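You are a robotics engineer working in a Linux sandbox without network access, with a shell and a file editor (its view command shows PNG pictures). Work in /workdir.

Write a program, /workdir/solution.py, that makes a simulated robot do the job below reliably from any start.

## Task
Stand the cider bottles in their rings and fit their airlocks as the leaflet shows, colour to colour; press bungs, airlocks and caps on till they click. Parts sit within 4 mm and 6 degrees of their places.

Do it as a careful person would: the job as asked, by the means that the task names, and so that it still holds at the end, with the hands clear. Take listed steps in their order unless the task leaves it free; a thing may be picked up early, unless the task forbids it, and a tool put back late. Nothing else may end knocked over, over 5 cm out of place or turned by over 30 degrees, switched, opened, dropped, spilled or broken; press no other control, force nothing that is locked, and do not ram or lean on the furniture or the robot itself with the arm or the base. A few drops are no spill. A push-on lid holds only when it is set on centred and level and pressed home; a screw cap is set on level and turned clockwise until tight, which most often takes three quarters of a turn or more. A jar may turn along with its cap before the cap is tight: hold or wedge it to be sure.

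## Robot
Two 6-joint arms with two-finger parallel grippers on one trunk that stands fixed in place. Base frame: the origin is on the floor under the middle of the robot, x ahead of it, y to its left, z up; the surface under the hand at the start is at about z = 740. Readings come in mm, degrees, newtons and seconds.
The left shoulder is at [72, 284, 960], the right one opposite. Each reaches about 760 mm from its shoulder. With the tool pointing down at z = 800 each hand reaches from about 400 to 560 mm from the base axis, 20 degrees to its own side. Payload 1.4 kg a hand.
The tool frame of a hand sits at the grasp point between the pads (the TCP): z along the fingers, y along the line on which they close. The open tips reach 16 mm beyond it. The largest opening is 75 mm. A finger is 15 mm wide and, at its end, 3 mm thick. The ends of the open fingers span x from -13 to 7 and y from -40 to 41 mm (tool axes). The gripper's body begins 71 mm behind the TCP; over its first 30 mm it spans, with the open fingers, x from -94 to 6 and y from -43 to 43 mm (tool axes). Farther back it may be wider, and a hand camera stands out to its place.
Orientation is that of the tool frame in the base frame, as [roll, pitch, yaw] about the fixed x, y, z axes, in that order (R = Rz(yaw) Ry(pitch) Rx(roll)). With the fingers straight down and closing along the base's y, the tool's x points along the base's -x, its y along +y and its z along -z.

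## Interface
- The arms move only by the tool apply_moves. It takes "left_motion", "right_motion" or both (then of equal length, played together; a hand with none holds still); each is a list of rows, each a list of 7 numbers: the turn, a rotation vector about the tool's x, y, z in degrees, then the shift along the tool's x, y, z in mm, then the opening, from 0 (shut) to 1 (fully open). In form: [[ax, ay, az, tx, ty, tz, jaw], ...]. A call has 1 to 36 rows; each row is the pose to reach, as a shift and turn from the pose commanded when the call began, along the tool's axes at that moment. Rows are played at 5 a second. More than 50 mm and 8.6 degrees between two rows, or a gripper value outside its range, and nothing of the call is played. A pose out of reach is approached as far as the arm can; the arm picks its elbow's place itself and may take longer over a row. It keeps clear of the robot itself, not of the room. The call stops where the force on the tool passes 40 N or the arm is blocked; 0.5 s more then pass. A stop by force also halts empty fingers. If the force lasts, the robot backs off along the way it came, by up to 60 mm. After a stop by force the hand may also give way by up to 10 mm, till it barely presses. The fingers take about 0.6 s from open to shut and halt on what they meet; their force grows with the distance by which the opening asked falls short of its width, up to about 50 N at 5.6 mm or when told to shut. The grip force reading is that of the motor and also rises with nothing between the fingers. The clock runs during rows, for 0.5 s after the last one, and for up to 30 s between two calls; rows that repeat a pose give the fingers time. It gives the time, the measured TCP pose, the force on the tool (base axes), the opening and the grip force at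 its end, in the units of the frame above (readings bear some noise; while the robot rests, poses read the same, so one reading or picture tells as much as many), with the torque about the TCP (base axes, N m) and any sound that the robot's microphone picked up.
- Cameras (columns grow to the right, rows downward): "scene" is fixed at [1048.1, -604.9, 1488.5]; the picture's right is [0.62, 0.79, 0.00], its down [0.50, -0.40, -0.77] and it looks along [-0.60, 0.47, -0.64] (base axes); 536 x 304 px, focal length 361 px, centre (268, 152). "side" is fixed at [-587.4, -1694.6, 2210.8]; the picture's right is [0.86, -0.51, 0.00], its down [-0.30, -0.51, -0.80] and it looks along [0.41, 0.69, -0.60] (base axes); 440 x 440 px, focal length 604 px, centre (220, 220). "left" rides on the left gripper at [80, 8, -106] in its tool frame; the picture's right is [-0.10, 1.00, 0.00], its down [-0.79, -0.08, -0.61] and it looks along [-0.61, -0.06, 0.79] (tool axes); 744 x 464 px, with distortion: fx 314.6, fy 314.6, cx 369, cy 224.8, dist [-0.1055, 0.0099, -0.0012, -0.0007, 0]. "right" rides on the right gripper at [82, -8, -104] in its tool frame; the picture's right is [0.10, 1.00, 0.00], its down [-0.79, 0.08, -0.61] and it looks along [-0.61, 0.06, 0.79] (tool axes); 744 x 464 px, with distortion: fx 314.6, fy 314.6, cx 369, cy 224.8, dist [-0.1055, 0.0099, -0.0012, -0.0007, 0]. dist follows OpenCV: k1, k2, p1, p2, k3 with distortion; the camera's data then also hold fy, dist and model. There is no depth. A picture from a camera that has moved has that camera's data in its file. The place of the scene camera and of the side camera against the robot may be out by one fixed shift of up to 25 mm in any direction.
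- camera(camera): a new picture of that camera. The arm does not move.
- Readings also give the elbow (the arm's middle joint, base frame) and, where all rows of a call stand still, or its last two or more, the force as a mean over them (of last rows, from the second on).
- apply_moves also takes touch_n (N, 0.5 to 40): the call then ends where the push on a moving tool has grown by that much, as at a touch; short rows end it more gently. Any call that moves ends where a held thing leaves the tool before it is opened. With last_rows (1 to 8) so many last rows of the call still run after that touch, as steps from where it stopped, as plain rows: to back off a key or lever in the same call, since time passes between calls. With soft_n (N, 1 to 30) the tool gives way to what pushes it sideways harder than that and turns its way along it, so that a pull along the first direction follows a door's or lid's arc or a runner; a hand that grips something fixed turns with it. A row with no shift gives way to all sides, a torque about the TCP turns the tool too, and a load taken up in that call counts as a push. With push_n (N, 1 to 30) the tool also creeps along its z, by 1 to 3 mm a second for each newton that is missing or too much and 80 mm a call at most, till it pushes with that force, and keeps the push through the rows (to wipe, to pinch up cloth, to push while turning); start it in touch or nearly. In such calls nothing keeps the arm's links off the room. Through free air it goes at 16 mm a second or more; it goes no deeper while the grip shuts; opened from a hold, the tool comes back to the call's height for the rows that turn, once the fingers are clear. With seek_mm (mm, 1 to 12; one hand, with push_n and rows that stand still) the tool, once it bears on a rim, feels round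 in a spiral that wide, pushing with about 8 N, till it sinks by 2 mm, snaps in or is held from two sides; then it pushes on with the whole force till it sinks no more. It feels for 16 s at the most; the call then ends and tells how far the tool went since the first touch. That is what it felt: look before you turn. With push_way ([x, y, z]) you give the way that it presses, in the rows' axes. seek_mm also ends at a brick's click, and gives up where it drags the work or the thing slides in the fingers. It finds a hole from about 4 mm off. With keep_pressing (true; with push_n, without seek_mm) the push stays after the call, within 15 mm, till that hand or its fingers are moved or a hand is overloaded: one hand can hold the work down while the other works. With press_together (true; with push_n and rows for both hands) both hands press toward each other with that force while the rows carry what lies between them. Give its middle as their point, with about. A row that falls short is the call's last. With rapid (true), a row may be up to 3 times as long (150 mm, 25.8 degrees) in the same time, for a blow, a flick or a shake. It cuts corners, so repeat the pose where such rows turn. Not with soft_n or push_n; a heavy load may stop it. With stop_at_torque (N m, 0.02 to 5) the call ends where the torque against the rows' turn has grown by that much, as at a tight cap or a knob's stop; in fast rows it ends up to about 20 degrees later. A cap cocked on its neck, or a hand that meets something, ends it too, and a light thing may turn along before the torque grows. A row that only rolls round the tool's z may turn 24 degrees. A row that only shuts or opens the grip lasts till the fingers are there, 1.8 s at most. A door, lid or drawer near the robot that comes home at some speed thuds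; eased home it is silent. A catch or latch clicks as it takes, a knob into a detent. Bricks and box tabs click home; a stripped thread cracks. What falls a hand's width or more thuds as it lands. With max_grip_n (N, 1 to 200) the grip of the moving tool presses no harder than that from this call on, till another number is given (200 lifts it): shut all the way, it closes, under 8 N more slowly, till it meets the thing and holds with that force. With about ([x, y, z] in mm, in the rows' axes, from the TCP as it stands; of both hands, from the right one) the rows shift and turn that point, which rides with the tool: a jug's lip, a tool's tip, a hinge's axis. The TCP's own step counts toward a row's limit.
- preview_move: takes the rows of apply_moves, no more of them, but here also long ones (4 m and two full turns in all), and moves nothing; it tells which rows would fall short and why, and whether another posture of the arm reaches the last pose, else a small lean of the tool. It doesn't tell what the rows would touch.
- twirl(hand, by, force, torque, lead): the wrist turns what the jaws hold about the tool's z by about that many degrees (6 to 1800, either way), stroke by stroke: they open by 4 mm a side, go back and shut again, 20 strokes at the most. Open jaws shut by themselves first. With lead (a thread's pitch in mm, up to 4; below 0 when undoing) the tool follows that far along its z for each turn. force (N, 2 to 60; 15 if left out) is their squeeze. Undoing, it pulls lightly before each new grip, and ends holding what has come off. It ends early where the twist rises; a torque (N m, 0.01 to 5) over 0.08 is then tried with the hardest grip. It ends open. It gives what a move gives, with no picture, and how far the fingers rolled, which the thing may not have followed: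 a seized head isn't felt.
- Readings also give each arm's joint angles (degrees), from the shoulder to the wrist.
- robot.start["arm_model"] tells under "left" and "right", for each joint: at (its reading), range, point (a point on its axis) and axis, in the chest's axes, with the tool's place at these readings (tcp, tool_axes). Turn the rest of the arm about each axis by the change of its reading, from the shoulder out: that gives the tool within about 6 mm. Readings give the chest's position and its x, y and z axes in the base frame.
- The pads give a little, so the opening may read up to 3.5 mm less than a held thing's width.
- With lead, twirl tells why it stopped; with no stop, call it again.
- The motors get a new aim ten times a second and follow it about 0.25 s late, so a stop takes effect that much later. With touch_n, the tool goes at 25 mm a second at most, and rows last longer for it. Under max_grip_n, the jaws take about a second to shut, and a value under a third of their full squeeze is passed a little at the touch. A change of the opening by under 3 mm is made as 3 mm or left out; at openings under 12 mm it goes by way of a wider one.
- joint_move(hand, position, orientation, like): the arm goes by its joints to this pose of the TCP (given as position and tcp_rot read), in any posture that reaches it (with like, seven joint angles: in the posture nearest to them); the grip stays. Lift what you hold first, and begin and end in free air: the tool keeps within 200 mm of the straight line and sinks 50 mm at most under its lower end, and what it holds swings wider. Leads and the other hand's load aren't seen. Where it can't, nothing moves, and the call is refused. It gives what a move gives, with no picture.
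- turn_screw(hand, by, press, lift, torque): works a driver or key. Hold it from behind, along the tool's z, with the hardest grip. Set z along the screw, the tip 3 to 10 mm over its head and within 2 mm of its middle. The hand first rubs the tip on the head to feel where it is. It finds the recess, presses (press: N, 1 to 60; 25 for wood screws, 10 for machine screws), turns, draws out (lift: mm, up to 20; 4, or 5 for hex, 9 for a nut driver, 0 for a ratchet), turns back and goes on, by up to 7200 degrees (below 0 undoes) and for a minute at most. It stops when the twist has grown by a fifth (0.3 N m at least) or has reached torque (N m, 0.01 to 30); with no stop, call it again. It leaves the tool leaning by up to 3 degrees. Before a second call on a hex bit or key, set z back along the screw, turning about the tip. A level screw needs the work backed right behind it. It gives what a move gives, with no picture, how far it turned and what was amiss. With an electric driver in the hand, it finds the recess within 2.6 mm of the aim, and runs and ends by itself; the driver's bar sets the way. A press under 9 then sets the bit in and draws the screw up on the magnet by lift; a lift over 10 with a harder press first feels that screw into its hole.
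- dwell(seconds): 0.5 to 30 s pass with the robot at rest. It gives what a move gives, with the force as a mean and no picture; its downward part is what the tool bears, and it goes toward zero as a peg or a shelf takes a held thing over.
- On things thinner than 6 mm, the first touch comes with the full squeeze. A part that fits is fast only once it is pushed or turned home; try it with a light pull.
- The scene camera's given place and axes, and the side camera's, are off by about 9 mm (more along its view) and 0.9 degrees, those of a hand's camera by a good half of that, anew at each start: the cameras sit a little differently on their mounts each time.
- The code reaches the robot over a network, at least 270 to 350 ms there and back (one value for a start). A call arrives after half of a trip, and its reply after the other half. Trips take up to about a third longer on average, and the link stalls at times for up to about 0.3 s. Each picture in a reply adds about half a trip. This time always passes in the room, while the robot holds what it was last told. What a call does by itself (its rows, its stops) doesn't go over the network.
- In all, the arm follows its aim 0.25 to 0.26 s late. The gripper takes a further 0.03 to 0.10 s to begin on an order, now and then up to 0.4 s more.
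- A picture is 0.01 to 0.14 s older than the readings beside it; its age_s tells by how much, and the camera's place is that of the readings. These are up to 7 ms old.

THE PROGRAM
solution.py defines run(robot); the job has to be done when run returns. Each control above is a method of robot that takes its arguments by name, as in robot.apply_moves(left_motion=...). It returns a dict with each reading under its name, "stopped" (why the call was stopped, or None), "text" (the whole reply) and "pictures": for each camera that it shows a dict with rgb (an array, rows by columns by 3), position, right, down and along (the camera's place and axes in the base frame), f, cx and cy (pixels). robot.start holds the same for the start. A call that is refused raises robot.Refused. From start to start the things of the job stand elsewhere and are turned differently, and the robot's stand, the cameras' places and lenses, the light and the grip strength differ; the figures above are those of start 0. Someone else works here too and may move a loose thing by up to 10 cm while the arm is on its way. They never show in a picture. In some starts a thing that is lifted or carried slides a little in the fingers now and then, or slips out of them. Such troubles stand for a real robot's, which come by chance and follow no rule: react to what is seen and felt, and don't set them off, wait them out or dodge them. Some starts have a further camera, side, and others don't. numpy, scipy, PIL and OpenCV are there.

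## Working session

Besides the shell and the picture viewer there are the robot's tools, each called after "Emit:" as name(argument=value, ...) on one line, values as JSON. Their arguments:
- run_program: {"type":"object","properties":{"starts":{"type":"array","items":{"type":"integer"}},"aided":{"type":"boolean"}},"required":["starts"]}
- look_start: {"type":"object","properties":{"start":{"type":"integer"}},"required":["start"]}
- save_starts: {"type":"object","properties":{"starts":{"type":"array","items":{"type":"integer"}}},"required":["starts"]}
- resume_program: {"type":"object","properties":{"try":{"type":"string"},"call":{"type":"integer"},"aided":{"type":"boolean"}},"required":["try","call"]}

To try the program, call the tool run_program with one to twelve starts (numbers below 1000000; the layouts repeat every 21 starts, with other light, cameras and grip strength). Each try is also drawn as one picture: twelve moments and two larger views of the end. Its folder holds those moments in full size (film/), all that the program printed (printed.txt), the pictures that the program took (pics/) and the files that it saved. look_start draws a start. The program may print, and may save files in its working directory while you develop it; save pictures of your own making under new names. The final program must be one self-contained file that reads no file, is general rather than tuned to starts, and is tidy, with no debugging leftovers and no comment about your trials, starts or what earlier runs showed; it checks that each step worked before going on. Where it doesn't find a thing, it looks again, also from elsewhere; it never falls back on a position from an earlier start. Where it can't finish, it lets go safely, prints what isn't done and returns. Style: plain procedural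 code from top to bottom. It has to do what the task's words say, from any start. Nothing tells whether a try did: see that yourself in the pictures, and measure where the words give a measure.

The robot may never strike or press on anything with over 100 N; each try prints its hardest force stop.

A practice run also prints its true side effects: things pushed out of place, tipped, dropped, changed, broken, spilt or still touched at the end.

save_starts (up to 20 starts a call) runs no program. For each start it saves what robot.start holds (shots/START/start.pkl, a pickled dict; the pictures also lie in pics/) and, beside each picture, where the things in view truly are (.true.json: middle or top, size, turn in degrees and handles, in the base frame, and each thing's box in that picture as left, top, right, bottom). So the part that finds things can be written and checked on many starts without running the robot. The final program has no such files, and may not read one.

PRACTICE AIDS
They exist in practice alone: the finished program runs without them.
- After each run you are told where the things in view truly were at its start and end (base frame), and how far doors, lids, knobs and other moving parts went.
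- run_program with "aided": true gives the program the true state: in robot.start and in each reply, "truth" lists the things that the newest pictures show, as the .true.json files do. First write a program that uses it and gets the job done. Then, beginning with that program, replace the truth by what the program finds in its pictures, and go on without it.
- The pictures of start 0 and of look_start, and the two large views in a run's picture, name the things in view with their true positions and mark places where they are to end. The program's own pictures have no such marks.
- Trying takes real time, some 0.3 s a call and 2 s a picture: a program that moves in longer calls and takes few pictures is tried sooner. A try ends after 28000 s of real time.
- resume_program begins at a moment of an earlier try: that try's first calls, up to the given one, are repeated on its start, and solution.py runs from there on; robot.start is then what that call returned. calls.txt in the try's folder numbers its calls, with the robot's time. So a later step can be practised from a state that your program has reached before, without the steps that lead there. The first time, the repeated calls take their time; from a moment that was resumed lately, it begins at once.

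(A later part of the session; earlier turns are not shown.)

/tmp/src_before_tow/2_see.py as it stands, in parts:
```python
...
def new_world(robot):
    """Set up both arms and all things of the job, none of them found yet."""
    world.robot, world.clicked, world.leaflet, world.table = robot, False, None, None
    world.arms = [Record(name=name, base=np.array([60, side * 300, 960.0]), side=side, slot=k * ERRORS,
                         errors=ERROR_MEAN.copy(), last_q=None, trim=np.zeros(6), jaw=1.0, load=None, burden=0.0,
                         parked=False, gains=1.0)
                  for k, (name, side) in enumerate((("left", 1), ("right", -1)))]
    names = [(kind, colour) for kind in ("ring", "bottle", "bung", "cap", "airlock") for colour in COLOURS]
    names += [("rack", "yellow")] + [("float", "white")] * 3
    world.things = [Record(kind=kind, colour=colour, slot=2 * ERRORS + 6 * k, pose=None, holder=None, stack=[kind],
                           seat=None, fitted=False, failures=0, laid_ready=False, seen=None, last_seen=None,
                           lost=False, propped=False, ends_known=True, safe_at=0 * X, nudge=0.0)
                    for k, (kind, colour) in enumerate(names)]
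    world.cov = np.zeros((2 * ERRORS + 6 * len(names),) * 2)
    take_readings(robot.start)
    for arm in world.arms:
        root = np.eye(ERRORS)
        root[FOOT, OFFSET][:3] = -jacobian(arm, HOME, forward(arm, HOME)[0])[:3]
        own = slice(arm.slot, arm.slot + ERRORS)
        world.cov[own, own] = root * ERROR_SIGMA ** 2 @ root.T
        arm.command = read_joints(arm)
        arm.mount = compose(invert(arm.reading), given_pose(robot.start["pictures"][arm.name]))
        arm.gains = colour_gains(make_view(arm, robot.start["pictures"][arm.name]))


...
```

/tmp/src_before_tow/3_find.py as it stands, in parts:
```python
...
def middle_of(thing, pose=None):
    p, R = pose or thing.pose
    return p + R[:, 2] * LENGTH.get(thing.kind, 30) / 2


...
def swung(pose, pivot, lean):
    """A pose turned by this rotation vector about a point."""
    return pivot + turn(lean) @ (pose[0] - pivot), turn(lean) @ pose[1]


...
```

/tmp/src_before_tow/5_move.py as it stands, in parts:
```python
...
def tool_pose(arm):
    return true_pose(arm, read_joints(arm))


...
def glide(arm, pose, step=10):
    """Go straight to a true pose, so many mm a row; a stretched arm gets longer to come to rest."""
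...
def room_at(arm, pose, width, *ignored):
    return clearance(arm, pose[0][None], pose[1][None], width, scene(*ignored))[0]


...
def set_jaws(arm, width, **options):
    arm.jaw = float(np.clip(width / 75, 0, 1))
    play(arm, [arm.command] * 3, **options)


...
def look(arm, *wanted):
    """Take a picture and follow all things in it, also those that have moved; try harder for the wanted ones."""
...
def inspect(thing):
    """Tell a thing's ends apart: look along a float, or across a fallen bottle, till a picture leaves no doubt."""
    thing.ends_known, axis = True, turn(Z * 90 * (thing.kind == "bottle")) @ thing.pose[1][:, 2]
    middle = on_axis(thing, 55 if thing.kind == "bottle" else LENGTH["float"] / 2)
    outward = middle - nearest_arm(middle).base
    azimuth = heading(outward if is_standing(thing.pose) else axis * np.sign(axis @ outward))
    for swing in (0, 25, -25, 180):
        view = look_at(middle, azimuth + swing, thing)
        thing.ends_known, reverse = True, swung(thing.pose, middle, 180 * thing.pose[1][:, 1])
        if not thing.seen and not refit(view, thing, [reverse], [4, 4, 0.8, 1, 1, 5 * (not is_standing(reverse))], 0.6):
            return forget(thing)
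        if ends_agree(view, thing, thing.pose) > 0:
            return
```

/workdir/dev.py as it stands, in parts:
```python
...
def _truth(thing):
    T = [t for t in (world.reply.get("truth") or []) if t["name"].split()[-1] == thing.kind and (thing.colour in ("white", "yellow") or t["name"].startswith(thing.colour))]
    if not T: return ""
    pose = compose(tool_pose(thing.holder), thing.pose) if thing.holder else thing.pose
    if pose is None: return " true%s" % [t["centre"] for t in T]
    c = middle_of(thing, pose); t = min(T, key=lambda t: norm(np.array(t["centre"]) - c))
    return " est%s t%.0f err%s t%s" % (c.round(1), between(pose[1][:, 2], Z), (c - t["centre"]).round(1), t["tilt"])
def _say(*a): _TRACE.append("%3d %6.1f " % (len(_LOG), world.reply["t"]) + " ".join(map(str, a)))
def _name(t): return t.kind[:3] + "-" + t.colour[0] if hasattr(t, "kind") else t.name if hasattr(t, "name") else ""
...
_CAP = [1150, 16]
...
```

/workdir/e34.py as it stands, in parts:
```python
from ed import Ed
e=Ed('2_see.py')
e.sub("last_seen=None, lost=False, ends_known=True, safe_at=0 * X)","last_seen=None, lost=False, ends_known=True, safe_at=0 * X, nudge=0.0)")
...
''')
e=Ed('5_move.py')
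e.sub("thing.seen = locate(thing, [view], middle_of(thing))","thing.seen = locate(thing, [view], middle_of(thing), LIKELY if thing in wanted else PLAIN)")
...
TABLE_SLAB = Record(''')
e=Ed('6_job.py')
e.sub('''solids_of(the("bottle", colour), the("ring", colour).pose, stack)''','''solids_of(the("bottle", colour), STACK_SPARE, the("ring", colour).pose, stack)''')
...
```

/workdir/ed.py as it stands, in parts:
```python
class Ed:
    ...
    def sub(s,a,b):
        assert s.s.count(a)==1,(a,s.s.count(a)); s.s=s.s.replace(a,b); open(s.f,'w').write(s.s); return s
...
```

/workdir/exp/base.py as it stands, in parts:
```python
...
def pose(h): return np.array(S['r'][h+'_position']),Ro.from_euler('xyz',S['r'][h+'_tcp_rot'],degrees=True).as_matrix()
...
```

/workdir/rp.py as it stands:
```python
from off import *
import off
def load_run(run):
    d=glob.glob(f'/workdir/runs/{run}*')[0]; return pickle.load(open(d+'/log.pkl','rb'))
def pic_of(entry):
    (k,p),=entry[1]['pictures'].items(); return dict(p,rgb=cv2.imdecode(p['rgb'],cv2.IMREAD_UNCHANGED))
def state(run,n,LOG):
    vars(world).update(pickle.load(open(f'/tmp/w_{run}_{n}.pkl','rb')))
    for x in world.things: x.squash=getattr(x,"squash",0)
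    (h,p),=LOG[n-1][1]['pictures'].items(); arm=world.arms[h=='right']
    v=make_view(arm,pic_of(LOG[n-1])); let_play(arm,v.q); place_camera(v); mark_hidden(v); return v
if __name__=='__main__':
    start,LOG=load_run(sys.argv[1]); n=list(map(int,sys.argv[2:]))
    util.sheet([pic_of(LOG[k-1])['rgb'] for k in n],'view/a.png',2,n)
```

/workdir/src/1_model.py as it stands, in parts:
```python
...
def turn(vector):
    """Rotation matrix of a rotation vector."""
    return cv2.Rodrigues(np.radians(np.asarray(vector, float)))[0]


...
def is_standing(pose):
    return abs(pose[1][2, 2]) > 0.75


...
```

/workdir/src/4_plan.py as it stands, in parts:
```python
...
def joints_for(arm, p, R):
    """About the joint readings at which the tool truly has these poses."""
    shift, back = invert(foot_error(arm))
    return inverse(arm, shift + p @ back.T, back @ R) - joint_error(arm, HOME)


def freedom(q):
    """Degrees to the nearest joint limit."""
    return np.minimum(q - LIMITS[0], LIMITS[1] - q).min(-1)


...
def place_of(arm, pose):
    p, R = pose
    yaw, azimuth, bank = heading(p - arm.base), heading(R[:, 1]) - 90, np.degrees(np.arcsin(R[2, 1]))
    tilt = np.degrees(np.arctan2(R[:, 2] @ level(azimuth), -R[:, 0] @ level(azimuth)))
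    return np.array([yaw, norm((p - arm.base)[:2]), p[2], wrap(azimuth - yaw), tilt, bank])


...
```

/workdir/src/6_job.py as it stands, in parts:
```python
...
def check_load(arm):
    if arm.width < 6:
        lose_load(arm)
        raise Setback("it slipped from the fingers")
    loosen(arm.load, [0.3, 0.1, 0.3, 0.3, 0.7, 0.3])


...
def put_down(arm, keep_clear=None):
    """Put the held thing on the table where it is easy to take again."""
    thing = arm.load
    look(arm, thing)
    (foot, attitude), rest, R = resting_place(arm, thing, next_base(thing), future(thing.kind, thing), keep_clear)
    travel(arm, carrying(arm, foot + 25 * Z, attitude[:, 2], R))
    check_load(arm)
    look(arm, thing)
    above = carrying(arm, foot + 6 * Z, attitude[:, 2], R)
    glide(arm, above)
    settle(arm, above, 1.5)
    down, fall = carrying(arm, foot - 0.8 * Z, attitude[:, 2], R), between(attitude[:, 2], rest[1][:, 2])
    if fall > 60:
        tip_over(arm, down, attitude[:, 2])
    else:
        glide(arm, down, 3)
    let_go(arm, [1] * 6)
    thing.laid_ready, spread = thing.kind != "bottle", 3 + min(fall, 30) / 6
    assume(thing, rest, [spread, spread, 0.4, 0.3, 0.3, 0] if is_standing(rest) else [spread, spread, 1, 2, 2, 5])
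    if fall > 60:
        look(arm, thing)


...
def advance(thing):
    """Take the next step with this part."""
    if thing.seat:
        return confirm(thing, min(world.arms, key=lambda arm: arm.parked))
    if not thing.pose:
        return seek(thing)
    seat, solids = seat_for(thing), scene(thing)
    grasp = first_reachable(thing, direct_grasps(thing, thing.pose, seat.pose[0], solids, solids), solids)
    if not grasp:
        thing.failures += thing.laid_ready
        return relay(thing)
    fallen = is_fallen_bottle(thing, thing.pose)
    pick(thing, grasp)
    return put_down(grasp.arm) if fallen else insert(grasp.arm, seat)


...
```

View /workdir/view/a.png

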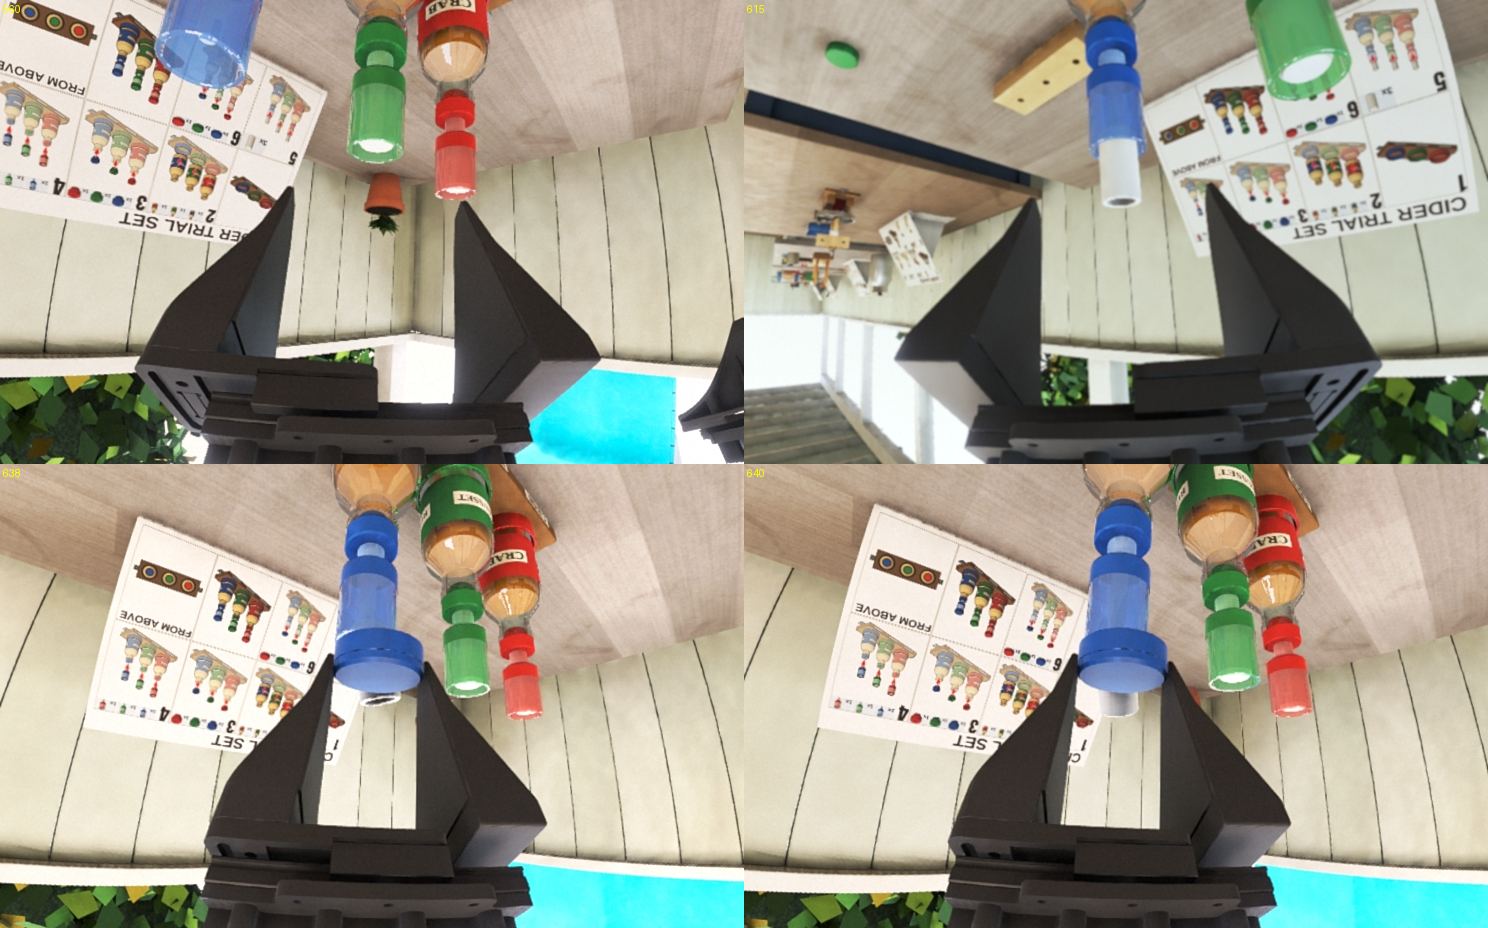

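```bash
cd /workdir && export OMP_NUM_THREADS=1 && python - <<'E'
from ed import Ed
Ed('2_see.py').sub("lost=False, propped=False, ends_known=True, safe_at=0 * X, nudge=0.0)","lost=False, propped=False, ends_known=True, doubted=False, safe_at=0 * X, nudge=0.0)")
Ed('5_move.py').sub('''    thing.ends_known, axis = True, turn(Z * 90 * (thing.kind == "bottle")) @ thing.pose[1][:, 2]
''','''    thing.ends_known, thing.doubted = True, thing.kind == "float"
    axis = turn(Z * 90 * (thing.kind == "bottle")) @ thing.pose[1][:, 2]
''')
Ed('5_move.py').sub('''        if ends_agree(view, thing, thing.pose) > 0:
            return
''','''        if ends_agree(view, thing, thing.pose) > 0:
            thing.doubted = False
            return
''')
Ed('6_job.py').sub('''    if fall > 60:
        look(arm, thing)


def tow''','''    thing.ends_known = not thing.doubted
    if fall > 60:
        look(arm, thing)


def tow''')
Ed('6_job.py').sub('''    if not grasp:
        thing.failures += thing.laid_ready''','''    if not grasp or (thing.doubted and not thing.laid_ready):
        thing.failures += thing.laid_ready''')
E
diff -r src src_069 | grep -c '^[<>]'; awk 'length>120' src/*.py; grep -n "doubted" src/*.py
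cat > stress_doubt.py <<'E'
# ======== practice only: topple each float once; the first inspection of it is blind and guesses wrong
_dropped = set(); _blind = set(); _rng = np.random.default_rng(1)
_pick0, _inspect0, _advance0 = pick, inspect, advance
def pick(thing, grasp):
    _pick0(thing, grasp)
    if thing.kind == "float" and thing.slot not in _dropped and len(_dropped) < 2:
        _dropped.add(thing.slot); arm = grasp.arm; p, R = tool_pose(arm); tilt = place_of(arm, (p, R))[4]
        for _ in range(30):
            goal = (p + 25 * Z, turn(Z * _rng.uniform(-50, 50)) @ R @ turn(Y * _rng.choice([-38, 38])))
            if room_at(arm, goal, 40) > 12 and freedom(joints_for(arm, goal[0][None], goal[1][None]))[0] > 5: break
        else: return
        _say("STRESS drop"); glide(arm, (p + 25 * Z, R)); glide(arm, goal); arm.load = None; _blind.add(thing.slot)
        try: set_jaws(arm, 40); set_jaws(arm, 0)
        finally: arm.load = thing
        check_load(arm)
def _spoil(thing):
    if thing.slot in _blind and thing.pose and not thing.holder and not thing.seat:
        _blind.discard(thing.slot)
        if is_standing(thing.pose): return False
        _inspect0(thing)
        if not thing.pose: return True
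        thing.pose = swung(thing.pose, middle_of(thing), 180 * Z); thing.ends_known = thing.doubted = True
        _say("STRESS blind", _name(thing), _truth(thing)); return True
def inspect(thing): _spoil(thing) or _inspect0(thing); _say("  inspected", thing.doubted, _truth(thing))
def advance(thing): _spoil(thing) or _advance0(thing)
_ends0 = ends_agree
def ends_agree(view, thing, pose):
    return 0 if thing.kind == "float" and thing.doubted and not thing.laid_ready and not _inside[0] else _ends0(view, thing, pose)
_inside = [False]; _inspect1 = _inspect0
def _inspect0(thing):
    _inside[0] = True
    try: _inspect1(thing)
    finally: _inside[0] = False
_CAP[:] = [1400, 24]
E
bash mk.sh stress_doubt.py
```

```text
67
src/2_see.py:16:                           lost=False, propped=False, ends_known=True, doubted=False, safe_at=0 * X, nudge=0.0)
src/5_move.py:266:    thing.ends_known, thing.doubted = True, thing.kind == "float"
src/5_move.py:277:            thing.doubted = False
src/6_job.py:124:    thing.ends_known = not thing.doubted
src/6_job.py:411:    if not grasp or (thing.doubted and not thing.laid_ready):
```

Emit:
run_program(starts=[372562,572210,268110,226741,837926,750315], aided=true)

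```text
start 372562: the program ran to its end; ended at 1303 s after 668 calls; force stops 0; side effects: none; picture: runs/072_start372562/film.png
truly, at the start (base frame, mm): red trial bottle middle [383.0, 270.0, 812.0], turned 114.0 degrees; airlock float middle [385.0, 109.0, 762.0], turned 156.0 degrees; green trial bottle middle [633.0, 67.0, 812.0], turned -15.0 degrees; airlock float middle [437.0, -283.0, 762.0], turned 41.0 degrees; blue trial bottle middle [666.0, 365.0, 812.0], turned 40.0 degrees; airlock float middle [503.0, -267.0, 762.0], turned 58.0 degrees; red bung middle [576.0, -28.0, 753.0], turned -114.0 degrees; red airlock middle [452.0, -200.0, 757.0], turned -46.0 degrees; red airlock cap middle [372.0, -11.0, 747.0], turned -5.0 degrees; green bung middle [728.0, -132.0, 753.0], turned -27.0 degrees; green airlock middle [400.0, -365.0, 757.0], turned 130.0 degrees; green airlock cap middle [285.0, -328.0, 747.0], turned 9.0 degrees; blue bung middle [694.0, -278.0, 753.0], turned -174.0 degrees; blue airlock middle [339.0, -335.0, 757.0], turned -46.0 degrees; blue airlock cap middle [672.0, -54.0, 747.0], turned 130.0 degrees
truly, at the end (base frame, mm): red trial bottle middle [501.0, 201.0, 832.0], turned 107.0 degrees; airlock float middle [498.0, -2.0, 959.0], turned 123.0 degrees; green trial bottle middle [500.0, 100.0, 832.0], turned -17.0 degrees; airlock float middle [498.0, 99.0, 959.0], turned 65.0 degrees; blue trial bottle middle [500.0, -1.0, 832.0], turned 3.0 degrees; airlock float middle [503.0, 201.0, 959.0], turned 98.0 degrees; red bung middle [501.0, 201.0, 906.0], turned -116.0 degrees; red airlock middle [501.0, 201.0, 944.0], turned 162.0 degrees; red airlock cap middle [501.0, 201.0, 983.0],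 turned 27.0 degrees; green bung middle [500.0, 100.0, 906.0], turned -22.0 degrees; green airlock middle [500.0, 100.0, 944.0], turned -135.0 degrees; green airlock cap middle [500.0, 100.0, 983.0], turned 66.0 degrees; blue bung middle [500.0, -1.0, 906.0], turned -152.0 degrees; blue airlock middle [500.0, -1.0, 944.0], turned 127.0 degrees; blue airlock cap middle [500.0, -1.0, 983.0], turned 142.0 degrees
blue bung: it is not where it was
green cap: something is in the way
All three bottles are fitted.
calls 668 pics 145 t 1303 cpu 125

start 572210: the program ran to its end; ended at 1657 s after 802 calls; force stops 0; side effects: none; picture: runs/072_start572210/film.png
truly, at the start (base frame, mm): red trial bottle middle [652.0, 566.0, 812.0], turned 3.0 degrees; airlock float middle [710.0, 194.0, 762.0], turned 17.0 degrees; green trial bottle middle [315.0, 297.0, 812.0], turned -94.0 degrees; airlock float middle [415.0, 122.0, 762.0], turned -8.0 degrees; blue trial bottle middle [375.0, 572.0, 812.0], turned -60.0 degrees; airlock float middle [585.0, 269.0, 762.0], turned -3.0 degrees; red bung middle [609.0, -137.0, 753.0], turned -59.0 degrees; red airlock middle [635.0, 155.0, 757.0], turned -158.0 degrees; red airlock cap middle [327.0, 11.0, 747.0], turned 59.0 degrees; green bung middle [443.0, -168.0, 753.0], turned -64.0 degrees; green airlock middle [638.0, -220.0, 757.0], turned -63.0 degrees; green airlock cap middle [320.0, 140.0, 747.0], turned -121.0 degrees; blue bung middle [489.0, -104.0, 753.0], turned 65.0 degrees; blue airlock middle [409.0, 203.0, 757.0], turned -126.0 degrees; blue airlock cap middle [645.0, 331.0, 747.0], turned 136.0 degrees
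truly, at the end (base frame, mm): red trial bottle middle [501.0, 399.0, 832.0], turned -8.0 degrees; airlock float middle [501.0, 198.0, 959.0], turned 80.0 degrees; green trial bottle middle [501.0, 299.0, 832.0], turned -73.0 degrees; airlock float middle [501.0, 399.0, 959.0], turned 32.0 degrees; blue trial bottle middle [500.0, 200.0, 832.0], turned -114.0 degrees; airlock float middle [502.0, 298.0, 959.0], turned 164.0 degrees; red bung middle [501.0, 399.0, 906.0], turned -10.0 degrees; red airlock middle [501.0, 399.0, 944.0], turned -109.0 degrees; red airlock cap middle [501.0, 399.0, 983.0], turned 122.0 degrees; green bung middle [501.0, 299.0, 906.0], turned -19.0 degrees; green airlock middle [501.0, 299.0, 944.0], turned -144.0 degrees; green airlock cap middle [501.0, 299.0, 983.0], turned -15.0 degrees; blue bung middle [500.0, 200.0, 906.0], turned 98.0 degrees; blue airlock middle [500.0, 200.0, 944.0], turned 180.0 degrees; blue airlock cap middle [500.0, 200.0, 983.0], turned 129.0 degrees
white float: it slipped from the fingers
white float: it slipped from the fingers
white float: it slipped from the fingers
white float: it has moved
white float: it slipped from the fingers
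white float: it slipped from the fingers
green cap: it is not where it was
All three bottles are fitted.
calls 802 pics 185 t 1657 cpu 166

start 268110: the program ran to its end; ended at 1533 s after 738 calls; force stops 0; side effects: none; picture: runs/072_start268110/film.png
truly, at the start (base frame, mm): red trial bottle middle [318.0, 293.0, 812.0], turned 141.0 degrees; airlock float middle [376.0, -337.0, 762.0], turned -30.0 degrees; green trial bottle middle [598.0, 430.0, 812.0], turned -20.0 degrees; airlock float middle [379.0, 189.0, 762.0], turned -4.0 degrees; blue trial bottle middle [440.0, 383.0, 812.0], turned 132.0 degrees; airlock float middle [368.0, -383.0, 762.0], turned 164.0 degrees; red bung middle [713.0, -319.0, 753.0], turned -15.0 degrees; red airlock middle [475.0, -441.0, 757.0], turned -128.0 degrees; red airlock cap middle [547.0, -342.0, 747.0], turned -136.0 degrees; green bung middle [625.0, -393.0, 753.0], turned 76.0 degrees; green airlock middle [637.0, 56.0, 757.0], turned 70.0 degrees; green airlock cap middle [314.0, -169.0, 747.0], turned -105.0 degrees; blue bung middle [369.0, -33.0, 753.0], turned -147.0 degrees; blue airlock middle [707.0, -170.0, 757.0], turned -88.0 degrees; blue airlock cap middle [666.0, -63.0, 747.0], turned -104.0 degrees
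truly, at the end (base frame, mm): red trial bottle middle [499.0, 200.0, 832.0], turned 110.0 degrees; airlock float middle [500.0, 198.0, 959.0], turned 20.0 degrees; green trial bottle middle [499.0, 99.0, 832.0], turned -59.0 degrees; airlock float middle [499.0, 3.0, 959.0], turned -75.0 degrees; blue trial bottle middle [498.0, 1.0, 832.0], turned 85.0 degrees; airlock float middle [499.0, 101.0, 959.0], turned 110.0 degrees; red bung middle [499.0, 200.0, 906.0], turned 55.0 degrees; red airlock middle [499.0, 200.0, 944.0], turned 164.0 degrees; red airlock cap middle [499.0, 200.0, 983.0], turned -56.0 degrees; green bung middle [499.0, 99.0, 906.0], turned 128.0 degrees; green airlock middle [499.0, 99.0, 944.0], turned 145.0 degrees; green airlock cap middle [499.0, 99.0, 983.0], turned -67.0 degrees; blue bung middle [498.0, 1.0, 906.0], turned -134.0 degrees; blue airlock middle [498.0, 1.0, 944.0], turned 134.0 degrees; blue airlock cap middle [498.0, 1.0, 983.0], turned -89.0 degrees
white float: it slipped from the fingers
white float: it slipped from the fingers
All three bottles are fitted.
calls 738 pics 165 t 1533 cpu 147

start 226741: the program ran to its end; ended at 1409 s after 716 calls; force stops 0; side effects: none; picture: runs/072_start226741/film.png
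truly, at the start (base frame, mm): red trial bottle middle [329.0, 678.0, 812.0], turned 75.0 degrees; airlock float middle [726.0, 338.0, 762.0], turned -26.0 degrees; green trial bottle middle [-4.0, 742.0, 812.0], turned 27.0 degrees; airlock float middle [488.0, 293.0, 762.0], turned 170.0 degrees; blue trial bottle middle [74.0, 649.0, 812.0], turned -171.0 degrees; airlock float middle [388.0, 488.0, 762.0], turned -143.0 degrees; red bung middle [565.0, 44.0, 753.0], turned 175.0 degrees; red airlock middle [415.0, 274.0, 757.0], turned -98.0 degrees; red airlock cap middle [762.0, 189.0, 747.0], turned 41.0 degrees; green bung middle [542.0, 524.0, 753.0], turned 126.0 degrees; green airlock middle [520.0, 426.0, 757.0], turned 73.0 degrees; green airlock cap middle [508.0, 204.0, 747.0], turned 159.0 degrees; blue bung middle [418.0, 106.0, 753.0], turned -105.0 degrees; blue airlock middle [488.0, 600.0, 758.0], turned 126.0 degrees; blue airlock cap middle [484.0, 545.0, 747.0], turned 132.0 degrees
truly, at the end (base frame, mm): red trial bottle middle [246.0, 531.0, 832.0], turned 70.0 degrees; airlock float middle [246.0, 532.0, 959.0], turned -14.0 degrees; green trial bottle middle [318.0, 459.0, 832.0], turned -40.0 degrees; airlock float middle [390.0, 389.0, 959.0], turned -144.0 degrees; blue trial bottle middle [389.0, 390.0, 832.0], turned 117.0 degrees; airlock float middle [318.0, 460.0, 959.0], turned 179.0 degrees; red bung middle [246.0, 531.0, 906.0], turned -106.0 degrees; red airlock middle [246.0, 531.0, 944.0], turned -128.0 degrees; red airlock cap middle [246.0, 531.0, 983.0], turned 102.0 degrees; green bung middle [318.0, 459.0, 906.0], turned 133.0 degrees; green airlock middle [318.0, 459.0, 944.0], turned -176.0 degrees; green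 airlock cap middle [318.0, 459.0, 983.0], turned -157.0 degrees; blue bung middle [389.0, 390.0, 906.0], turned -88.0 degrees; blue airlock middle [389.0, 390.0, 944.0], turned -161.0 degrees; blue airlock cap middle [389.0, 390.0, 983.0], turned 107.0 degrees
green airlock: it has moved
white float: it slipped from the fingers
white float: no free way
All three bottles are fitted.
calls 716 pics 166 t 1409 cpu 173

start 837926: the program ran to its end; ended at 1744 s after 794 calls; force stops 0; side effects: none; picture: runs/072_start837926/film.png
truly, at the start (base frame, mm): red trial bottle middle [421.0, 658.0, 812.0], turned 15.0 degrees; airlock float middle [536.0, 342.0, 762.0], turned -152.0 degrees; green trial bottle middle [555.0, 433.0, 812.0], turned -175.0 degrees; airlock float middle [721.0, -133.0, 762.0], turned -161.0 degrees; blue trial bottle middle [439.0, 491.0, 812.0], turned 1.0 degrees; airlock float middle [300.0, 118.0, 762.0], turned 156.0 degrees; red bung middle [735.0, -84.0, 753.0], turned -80.0 degrees; red airlock middle [620.0, -95.0, 757.0], turned 9.0 degrees; red airlock cap middle [559.0, -305.0, 747.0], turned -27.0 degrees; green bung middle [500.0, -180.0, 753.0], turned 57.0 degrees; green airlock middle [531.0, 110.0, 757.0], turned -131.0 degrees; green airlock cap middle [413.0, -134.0, 747.0], turned 85.0 degrees; blue bung middle [324.0, -59.0, 753.0], turned -131.0 degrees; blue airlock middle [639.0, 232.0, 757.0], turned 22.0 degrees; blue airlock cap middle [271.0, -152.0, 747.0], turned 92.0 degrees
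truly, at the end (base frame, mm): red trial bottle middle [449.0, 350.0, 832.0], turned -23.0 degrees; airlock float middle [448.0, 150.0, 959.0], turned 49.0 degrees; green trial bottle middle [451.0, 249.0, 832.0], turned 163.0 degrees; airlock float middle [449.0, 351.0, 959.0], turned -86.0 degrees; blue trial bottle middle [449.0, 150.0, 832.0], turned -47.0 degrees; airlock float middle [450.0, 250.0, 959.0], turned -172.0 degrees; red bung middle [449.0, 350.0, 906.0], turned -48.0 degrees; red airlock middle [449.0, 350.0, 944.0], turned 16.0 degrees; red airlock cap middle [449.0, 350.0, 983.0], turned 101.0 degrees; green bung middle [451.0, 249.0, 906.0], turned 98.0 degrees; green airlock middle [451.0, 249.0, 944.0], turned 139.0 degrees; green airlock cap middle [451.0, 249.0, 983.0], turned 129.0 degrees; blue bung middle [449.0, 150.0, 906.0], turned -99.0 degrees; blue airlock middle [449.0, 150.0, 944.0], turned 162.0 degrees; blue airlock cap middle [449.0, 150.0, 983.0], turned 136.0 degrees
red airlock: it has moved
white float: it slipped from the fingers
white float: no hand can get at it
white float: no hand can get at it
white float: no hand can get at it
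All three bottles are fitted.
calls 794 pics 195 t 1744 cpu 219

start 750315: the program ran to its end; ended at 1493 s after 733 calls; force stops 0; side effects: none; picture: runs/072_start750315/film.png
truly, at the start (base frame, mm): red trial bottle middle [300.0, 390.0, 812.0], turned -46.0 degrees; airlock float middle [599.0, 64.0, 762.0], turned -158.0 degrees; green trial bottle middle [401.0, 257.0, 812.0], turned 152.0 degrees; airlock float middle [691.0, -13.0, 762.0], turned 84.0 degrees; blue trial bottle middle [698.0, 323.0, 812.0], turned 107.0 degrees; airlock float middle [610.0, -109.0, 762.0], turned 139.0 degrees; red bung middle [452.0, -256.0, 753.0], turned -89.0 degrees; red airlock middle [652.0, -178.0, 757.0], turned -95.0 degrees; red airlock cap middle [518.0, -227.0, 747.0], turned -147.0 degrees; green bung middle [556.0, -467.0, 753.0], turned -137.0 degrees; green airlock middle [502.0, -369.0, 757.0], turned 85.0 degrees; green airlock cap middle [460.0, -497.0, 747.0], turned 53.0 degrees; blue bung middle [442.0, -347.0, 753.0], turned -4.0 degrees; blue airlock middle [689.0, -285.0, 757.0], turned -83.0 degrees; blue airlock cap middle [299.0, -242.0, 747.0], turned 108.0 degrees; airlock rack middle [598.0, -297.0, 755.0], turned -90.0 degrees
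truly, at the end (base frame, mm): red trial bottle middle [500.0, 100.0, 832.0], turned -111.0 degrees; airlock float middle [497.0, -98.0, 959.0], turned -43.0 degrees; green trial bottle middle [499.0, -1.0, 832.0], turned 124.0 degrees; airlock float middle [502.0, 99.0, 959.0], turned 123.0 degrees; blue trial bottle middle [499.0, -100.0, 832.0], turned 63.0 degrees; airlock float middle [500.0, -1.0, 959.0], turned 119.0 degrees; red bung middle [500.0, 100.0, 906.0], turned -54.0 degrees; red airlock middle [500.0, 100.0, 944.0], turned 100.0 degrees; red airlock cap middle [500.0, 100.0, 983.0], turned -132.0 degrees; green bung middle [499.0, -1.0, 906.0], turned -80.0 degrees; green airlock middle [499.0, -1.0, 944.0], turned -153.0 degrees; green airlock cap middle [499.0, -1.0, 983.0], turned 109.0 degrees; blue bung middle [499.0, -100.0, 906.0], turned 27.0 degrees; blue airlock middle [499.0, -100.0, 944.0], turned -165.0 degrees; blue airlock cap middle [499.0, -100.0, 983.0], turned 84.0 degrees
red airlock: it has moved
green airlock: it lies badly in the fingers
white float: it slipped from the fingers
white float: no free way
white float: no free way
white float: no free way
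white float: it is not in its cup
All three bottles are fitted.
calls 733 pics 171 t 1492 cpu 163
```

```bash
cd /workdir && cp final_069.py solution.py; for r in runs/072_*; do echo $r; grep "STRESS\|PRINT\|inspected\|HEARD/STOP [^s]" $r/trace.txt | cut -c1-150; done
```

```text
runs/072_start226741
321  619.1 PRINT green airlock: it has moved
432  827.0   inspected False  est[489.5 287.3 761.8] t0 err[ 0.5 -0.7 -0.2] t0
467  896.4 STRESS drop
471  907.0 PRINT white float: it slipped from the fingers
485  953.8 STRESS blind flo-w  est[478.  270.5 751.6] t87 err[-1.  -2.5  0.6] t89
485  953.8   inspected True  est[478.  270.5 751.6] t87 err[-1.  -2.5  0.6] t89
504  996.3   inspected False  est[ 73.8 647.9 751. ] t87 err[-2.2  1.9 -0. ] t89
531 1055.3 PRINT white float: no free way
716 1409.1 PRINT All three bottles are fitted.
runs/072_start268110
434  905.7 STRESS drop
438  916.8 PRINT white float: it slipped from the fingers
445  935.3 STRESS blind flo-w  est[349.  207.3 751.1] t88 err[-4.   1.3  0.1] t89
453  956.0 STRESS drop
457  966.0 PRINT white float: it slipped from the fingers
464  984.4 STRESS blind flo-w  est[ 365.1 -364.7  751.1] t89 err[-1.9 -0.7  0.1] t89
464  984.4   inspected True  est[ 365.1 -364.7  751.1] t89 err[-1.9 -0.7  0.1] t89
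520 1104.2   inspected False  est[310.9   6.9 751.1] t88 err[-5.1 -1.1  0.1] t89
568 1211.0   inspected False  est[ 379.7 -111.1  751. ] t88 err[-4.3 -1.1  0. ] t89
738 1533.0 PRINT All three bottles are fitted.
runs/072_start372562
238  482.2 PRINT blue bung: it is not where it was
626 1232.0 PRINT green cap: something is in the way
668 1303.0 PRINT All three bottles are fitted.
runs/072_start572210
 62  175.9 STRESS drop
 66  187.1 PRINT white float: it slipped from the fingers
 73  205.1 STRESS blind flo-w  est[669.1 205.9 750.9] t87 err[-0.9 -0.1 -0.1] t89
 73  205.1   inspected True  est[669.1 205.9 750.9] t87 err[-0.9 -0.1 -0.1] t89
 99  271.8    HEARD/STOP None stopped in row 7 (left hand): the held thing left the tool; the commanded pose is now the measured one
 99  271.8 PRINT white float: it slipped from the fingers
106  287.0   inspected False  est[654.8 268.3 751. ] t88 err[-2.2 -0.7 -0. ] t89
132  342.2 STRESS drop
136  353.9 PRINT white float: it slipped from the fingers
490 1028.3   inspected False  est[362.1 -99.8 751. ] t88 err[-1.9 -1.8  0. ] t89
536 1119.7 STRESS blind flo-w  est[381.8 354.4 750.1] t89 err[-2.2  0.4 -0.9] t89
538 1122.8 PRINT white float: it has moved
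574 1199.6    HEARD/STOP None stopped in row 12 (left hand): the held thing left the tool; the commanded pose is now the measured one
574 1199.6 PRINT white float: it slipped from the fingers
587 1255.0   inspected False  est[ 340.8 -125.   751.6] t89 err[-1.2 -2.   0.6] t89
597 1282.5    HEARD/STOP thud stopped in row 11 (left hand): the held thing left the tool; the commanded pose is now the measured one
597 1282.5 PRINT white float: it slipped from the fingers
604 1301.3   inspected False  est[229.6 381.9 751.9] t92 err[-3.4 -0.1  0.9] t89
756 1572.3 PRINT green cap: it is not where it was
802 1656.8 PRINT All three bottles are fitted.
runs/072_start750315
256  500.8   inspected False  est[342.9 128.  762. ] t0 err[-2.1  1.   0. ] t0
337  672.3 PRINT red airlock: it has moved
385  761.7 PRINT green airlock: it lies badly in the fingers
466  913.0 STRESS drop
470  923.8 PRINT white float: it slipped from the fingers
480  945.3 STRESS blind flo-w  est[617.6  81.6 750.4] t89 err[ 0.6  0.6 -0.6] t89
492  977.3 PRINT white float: no free way
494  984.9 PRINT white float: no free way
496  992.4 PRINT white float: no free way
511 1045.3   inspected False  est[301.4 -18.5 751. ] t87 err[-2.6 -0.5  0. ] t89
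559 1146.0    HEARD/STOP thud, thud None
567 1166.4 PRINT white float: it is not in its cup
585 1225.3   inspected False  est[ 481.8 -421.8  749.5] t96 err[ 1.8 -4.8 -1.5] t89
733 1492.4 PRINT All three bottles are fitted.
runs/072_start837926
332  693.7 PRINT red airlock: it has moved
485 1023.4 STRESS drop
489 1033.8 PRINT white float: it slipped from the fingers
496 1054.1 PRINT white float: no hand can get at it
502 1065.5 PRINT white float: no hand can get at it
502 1065.5 PRINT white float: no hand can get at it
607 1364.3 STRESS blind flo-w  est[515.8 360.1 751.3] t90 err[-2.2  2.1  0.3] t89
626 1404.6   inspected False  est[332.6 515.1 750.9] t87 err[-5.4  1.1 -0.1] t89
794 1744.0 PRINT All three bottles are fitted.
```

```bash
cd /workdir && awk '$1>=466 && $1<=590' runs/072_start750315/trace.txt | cut -c1-210; echo; awk '$1>=500 && $1<=545' runs/072_start226741/trace.txt | cut -c1-200
```

```text
466  913.0 STRESS drop
469  920.1    set_jaws w40.0 f0.0
470  923.8    set_jaws w0.0 f27.8
470  923.8 PRINT white float: it slipped from the fingers
470  923.8 recover 
471  925.4    set_jaws w20.0 f0.1
472  927.0 search flo-w 
477  935.1    locate flo-w 0.9  est[617.   82.3 751.6] t89 err[0.  1.3 0.6] t89
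477  935.1 inspect flo-w 
480  945.3    look flo-w[0.91 n50 s3.0] est[617.6  81.6 750.4] t89 err[ 0.6  0.6 -0.6] t89
480  945.3 STRESS blind flo-w  est[617.6  81.6 750.4] t89 err[ 0.6  0.6 -0.6] t89
480  945.3 pick flo-w  ('l', [-22.0, 595.0, 763.0, 89.0, -12.0, -20.0], np.float64(22.0))
484  965.5    look flo-w[0.95 n52 s2.0] est[617.   81.4 750.4] t88 err[ 0.   0.4 -0.6] t89
486  968.3    look flo-w[0.98 n60 s2.1] est[617.7  81.1 750.1] t88 err[ 0.7  0.1 -0.9] t89
489  972.6    settle miss[-0.5 -0.4  0.3] trim[-0.2 -0.   0.3 -0.  -0.1  0. ]
490  974.7    set_jaws w21.4 f16.7
491  977.3 put_down left  
492  977.3    look flo-w[0.79 n70 s1.9] est[619.   81.1 780.4] t88 err[ 2.   1.1 -3.6] t89
492  977.3 PRINT white float: no free way
492  977.3 recover 
493  984.9 put_down left 
494  984.9    find_slid None  est[615.2  84.6 806.9] t88 err[ 3.2  2.6 -4.1] t89
494  984.9    look flo-w[0.70 n62 s0.8] est[615.2  84.6 806.9] t88 err[ 3.2  2.6 -4.1] t89
494  984.9 PRINT white float: no free way
494  984.9 recover 
495  992.4 put_down left 
496  992.4    look flo-w[0.76 n67 s1.1] est[609.9  88.9 833.9] t88 err[ 2.9  1.9 -4.1] t89
496  992.4 PRINT white float: no free way
496  992.4 recover 
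497 1000.2 put_down left 
498 1000.2    look flo-w[0.74 n65 s0.6] est[602.1  91.1 861.9] t89 err[ 1.1 -0.9 -4.1] t89
502 1020.4    look flo-w[0.92 n81 s1.8] est[302.2 -15.5 777.2] t91 err[-1.8  0.5 -3.8] t88
503 1022.7    settle miss[-0.8 -0.3  0.2] trim[0. 0. 0. 0. 0. 0.]
505 1026.0    set_jaws w41.3 f0.0
506 1027.8 inspect flo-w 
511 1045.3    locate flo-w 1.0  est[301.4 -18.5 751. ] t87 err[-2.6 -0.5  0. ] t89
511 1045.3    look flo-w[1.00 n63 s1.1] est[301.4 -18.5 751. ] t87 err[-2.6 -0.5  0. ] t89
511 1045.3   inspected False  est[301.4 -18.5 751. ] t87 err[-2.6 -0.5  0. ] t89
511 1045.3 pick flo-w  ('r', [19.0, 576.0, 778.0, 40.0, 52.0, 0.0], np.float64(22.0))
515 1058.5    look flo-w[1.00 n84 s1.9] est[ 610.8 -109.5  761.9] t0 err[ 0.8 -0.5 -0.1] t0
517 1061.4    look flo-w[0.94 n85 s3.8] est[ 609.7 -110.8  761.8] t0 err[-0.3 -1.8 -0.2] t0
520 1065.9    settle miss[0.6 0.1 0.1] trim[ 0.1  0.2 -0.3  0.   0.4 -0. ]
521 1068.8    set_jaws w21.1 f16.0
522 1071.0 insert right bot-g 
523 1071.0    look flo-w[0.81 n73 s0.9] est[ 609.8 -111.5  794. ] t2 err[ 0.8 -2.5  0. ] t0
527 1080.9    look flo-w[0.81 n73 s0.7] est[ 471.4  -15.1 1023.8] t0 err[0.4 0.9 1.8] t2 | bot-g[0.86 n75 s1.2] est[499.8  -1.4 833.4] t0 err[ 0.8 -0.4  1.4] t0
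529 1083.5    look flo-w[0.86 n77 s0.4] est[ 497.6    1.5 1023.6] t0 err[0.6 1.5 1.6] t2 | bot-g[0.89 n59 s1.0] est[499.9  -1.3 833.4] t0 err[ 0.9 -0.3  1.4] t0
530 1085.8    settle miss[-0.4 -0.2  0.3] trim[0. 0. 0. 0. 0. 0.]
531 1087.0    dip True [ 0.1  0.  -4.8]
532 1089.1    sink True
533 1090.7    set_jaws w41.1 f0.0
536 1094.6    look bot-g[0.98 n121 s1.5] est[499.5  -1.5 833.4] t0 err[ 0.5 -0.5  1.4] t0
536 1094.6    shows_float True [[220.0, 232.0, 238.0], [115.0, 188.0, 125.0]]
536 1094.6 pick flo-w  ('l', [-55.0, 402.0, 760.0, -79.0, -12.0, 0.0], np.float64(22.0))
542 1114.2    look flo-w[0.99 n71 s1.5] est[302.2 -17.3 750.4] t87 err[-1.8  0.7 -0.6] t89
544 1116.9    look flo-w[0.88 n77 s2.7] est[302.1 -17.1 749.6] t88 err[-1.9  0.9 -1.4] t89
546 1120.3    settle miss[ 0.4  0.4 -0.4] trim[ 0.1  0.1 -0.1  0.1  0.1 -0. ]
547 1123.2    set_jaws w20.9 f14.7
548 1125.5 insert left bot-b 
549 1125.5    look flo-w[0.94 n85 s2.5] est[303.3 -15.7 784. ] t91 err[-0.7  1.3  1. ] t89
552 1134.9    find_slid None  est[ 483.1  -81.6 1009.1] t6 err[-6.9 11.4 -7.9] t35
552 1134.9    look flo-w[0.70 n63 s3.0] est[ 483.1  -81.6 1009.1] t6 err[-6.9 11.4 -7.9] t35 | bot-b[0.97 n60 s1.0] est[ 498.7 -101.   834.1] t0 err[-0.3 -1.   2.1] t0
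554 1137.4    find_slid None  est[ 498.  -100.3 1023.4] t1 err[-6.  12.7 -9.6] t38
554 1137.4    look flo-w[0.57 n51 s1.5] est[ 498.  -100.3 1023.4] t1 err[-6.  12.7 -9.6] t38 | bot-b UNSEEN[none] est[ 498.7 -101.   834.1] t0 err[-0.3 -1.   2.1] t0
556 1140.9    settle miss[ 0.3 -0.6 -0.2] trim[ 0.1 -0.1  0.3 -0.3  0.1 -0.1]
557 1142.1    dip True [-0.2  0.6 -4.7]
558 1144.4    sink True
559 1146.0    HEARD/STOP thud, thud None
559 1146.0    set_jaws w41.0 f0.0
563 1152.8    locate cap-r 0.96  est[ 511.9 -238.3  747. ] t0 err[-1.1 -1.3 -0. ] t0
563 1152.8    look bot-b[0.93 n115 s2.8] est[497.8 -99.9 834.1] t0 err[-1.2  0.1  2.1] t0
563 1152.8    shows_float False [[89.0, 127.0, 185.0], [82.0, 112.0, 180.0]]
567 1166.4    look bot-b[0.90 n98 s2.3] est[ 497.8 -100.4  834.1] t0 err[-1.2 -0.4  2.1] t0
567 1166.4    shows_float False [[114.0, 162.0, 222.0], [106.0, 146.0, 212.0]]
567 1166.4 PRINT white float: it is not in its cup
567 1166.4 recover 
567 1166.4 search flo-w 
573 1178.1    locate flo-w None  true[[480.0, -417.0, 751.0], [502.0, 99.0, 959.0], [500.0, -1.0, 959.0]]
576 1188.6    locate flo-w None  true[[480.0, -417.0, 751.0], [502.0, 99.0, 959.0], [500.0, -1.0, 959.0]]
583 1214.6    locate flo-w 0.86  est[ 479.9 -423.4  751.1] t96 err[-0.1 -6.4  0.1] t89
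583 1214.6 inspect flo-w 
585 1225.3    look flo-w[0.94 n58 s1.2] est[ 481.8 -421.8  749.5] t96 err[ 1.8 -4.8 -1.5] t89
585 1225.3   inspected False  est[ 481.8 -421.8  749.5] t96 err[ 1.8 -4.8 -1.5] t89
585 1225.3 pick flo-w  ('r', [-16.0, 450.0, 757.0, -14.0, 0.0, 0.0], np.float64(22.0))
587 1229.2    look flo-w[0.96 n73 s2.5] est[ 479.1 -420.   750.8] t97 err[-0.9 -3.  -0.2] t89
589 1231.8    look flo-w[0.94 n84 s1.6] est[ 479.2 -419.8  750.8] t96 err[-0.8 -2.8 -0.2] t89

501  992.6    set_jaws w40.1 f0.0
502  994.5 inspect flo-w 
504  996.3    locate flo-w 1.0  est[ 73.8 647.9 751. ] t87 err[-2.2  1.9 -0. ] t89
504  996.3    look flo-w[1.00 n67 s1.1] est[ 73.8 647.9 751. ] t87 err[-2.2  1.9 -0. ] t89
504  996.3   inspected False  est[ 73.8 647.9 751. ] t87 err[-2.2  1.9 -0. ] t89
504  996.3 pick flo-w  ('l', [88.0, 335.0, 760.0, -0.0, 16.0, 0.0], np.float64(22.0))
506 1000.1    look flo-w[1.00 n68 s0.8] est[ 74.  647.8 750.9] t87 err[-2.   1.8 -0.1] t89
508 1002.8    look flo-w[1.00 n75 s0.7] est[ 73.4 648.  750.8] t87 err[-2.6  2.  -0.2] t89
510 1006.0    settle miss[ 0.4  0.8 -0.1] trim[-0.   0.2  0.  -0.1  0.  -0. ]
511 1009.0    set_jaws w20.1 f11.6
512 1011.3 put_down left  
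513 1011.3    look flo-w[0.84 n67 s1.1] est[ 72.9 648.  784.9] t88 err[-2.1  2.  -0.1] t89
516 1021.1    look flo-w[0.84 n67 s1.1] est[ 74.3 648.4 778.1] t90 err[-1.7 -0.6 -0.9] t90
517 1023.3    settle miss[-0.6 -0.4  1.7] trim[0. 0. 0. 0. 0. 0.]
519 1026.5    set_jaws w40.1 f0.0
520 1028.4 pick flo-w  ('l', [30.0, 379.0, 781.0, 40.0, -16.0, 0.0], np.float64(22.0))
524 1043.9    look flo-w[1.00 n42 s0.3] est[387.1 487.5 761.7] t0 err[-0.9 -0.5 -0.3] t0
526 1046.7    look flo-w[0.87 n48 s0.8] est[386.9 487.3 761.7] t0 err[-1.1 -0.7 -0.3] t0
528 1050.0    settle miss[-0.3  0.3  0.4] trim[-0.   0.2  0.  -0.   0.2  0.1]
529 1053.0    set_jaws w21.1 f10.7
530 1055.3 put_down left  
531 1055.3    look flo-w[0.82 n53 s1.4] est[386.3 488.2 794.3] t0 err[-0.7  0.2 -0.7] t0
531 1055.3 PRINT white float: no free way
531 1055.3 recover 
532 1065.5 put_down left 
533 1065.5    look flo-w[0.82 n53 s0.4] est[387.8 491.1 821.4] t0 err[-1.2  1.1 -1.6] t0
537 1083.7    look flo-w[0.83 n54 s0.3] est[-92.9 616.7 789.1] t0 err[-2.9  0.7 -0.9] t0
538 1085.9    settle miss[-1.   0.3  1.6] trim[0. 0. 0. 0. 0. 0.]
540 1089.1    set_jaws w41.1 f0.0
541 1090.9 pick flo-w  ('l', [116.0, 350.0, 782.0, 0.0, 12.0, 0.0], np.float64(22.0))
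543 1095.2    look flo-w[1.00 n60 s2.4] est[-97.7 617.  761.9] t0 err[-1.7  2.  -0.1] t0
545 1097.8    look flo-w[1.00 n73 s1.6] est[-99.1 617.2 761.8] t1 err[-3.1  2.2 -0.2] t0
```

```bash
cd /workdir && export OMP_NUM_THREADS=1 && python rp.py 072_start750315 549 552 554 563; cat replay.py
```

```text
"""python replay.py RUN n1 n2 ... : replays a run's own program on its log; pickles the world just before calls n (1-based) are answered"""
import sys,glob,pickle,cv2,os,copy
d=glob.glob(f'/workdir/runs/{sys.argv[1]}*')[0]; stops=sorted(map(int,sys.argv[2:]))
start,LOG=pickle.load(open(d+'/log.pkl','rb'))
for h in('left','right'): start['pictures'][h]['rgb']=cv2.imread(f'{d}/pics/000_{h}.png')[...,::-1].copy()
src=open(d+'/solution.py').read()
G={'__name__':'__main__'}; exec(compile(src,'sol','exec'),G); Record=G['Record']; G['_print']=lambda *a:None
class Done(BaseException): pass
class Rb:
    class Refused(Exception): pass
    n=0
    def call(s,**kw):
        s.n+=1
        if s.n in stops:
            w=G['world']; pickle.dump({k:v for k,v in vars(w).items() if k not in('robot','reply')},open(f'/tmp/w_{sys.argv[1]}_{s.n}.pkl','wb'))
            if s.n==stops[-1]: raise Done
        if s.n>len(LOG): print('past end'); raise Done
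        k,r=LOG[s.n-1]
        if set(k)!=set(kw): print('diverged',s.n); raise Done
        return dict(r,pictures={h:dict(p,rgb=cv2.imdecode(p['rgb'],cv2.IMREAD_UNCHANGED)) for h,p in r['pictures'].items()})
    camera=apply_moves=call
rb=Rb(); rb.start=start; os.chdir('/tmp')
try: G['run'](rb)
except Done: pass
```

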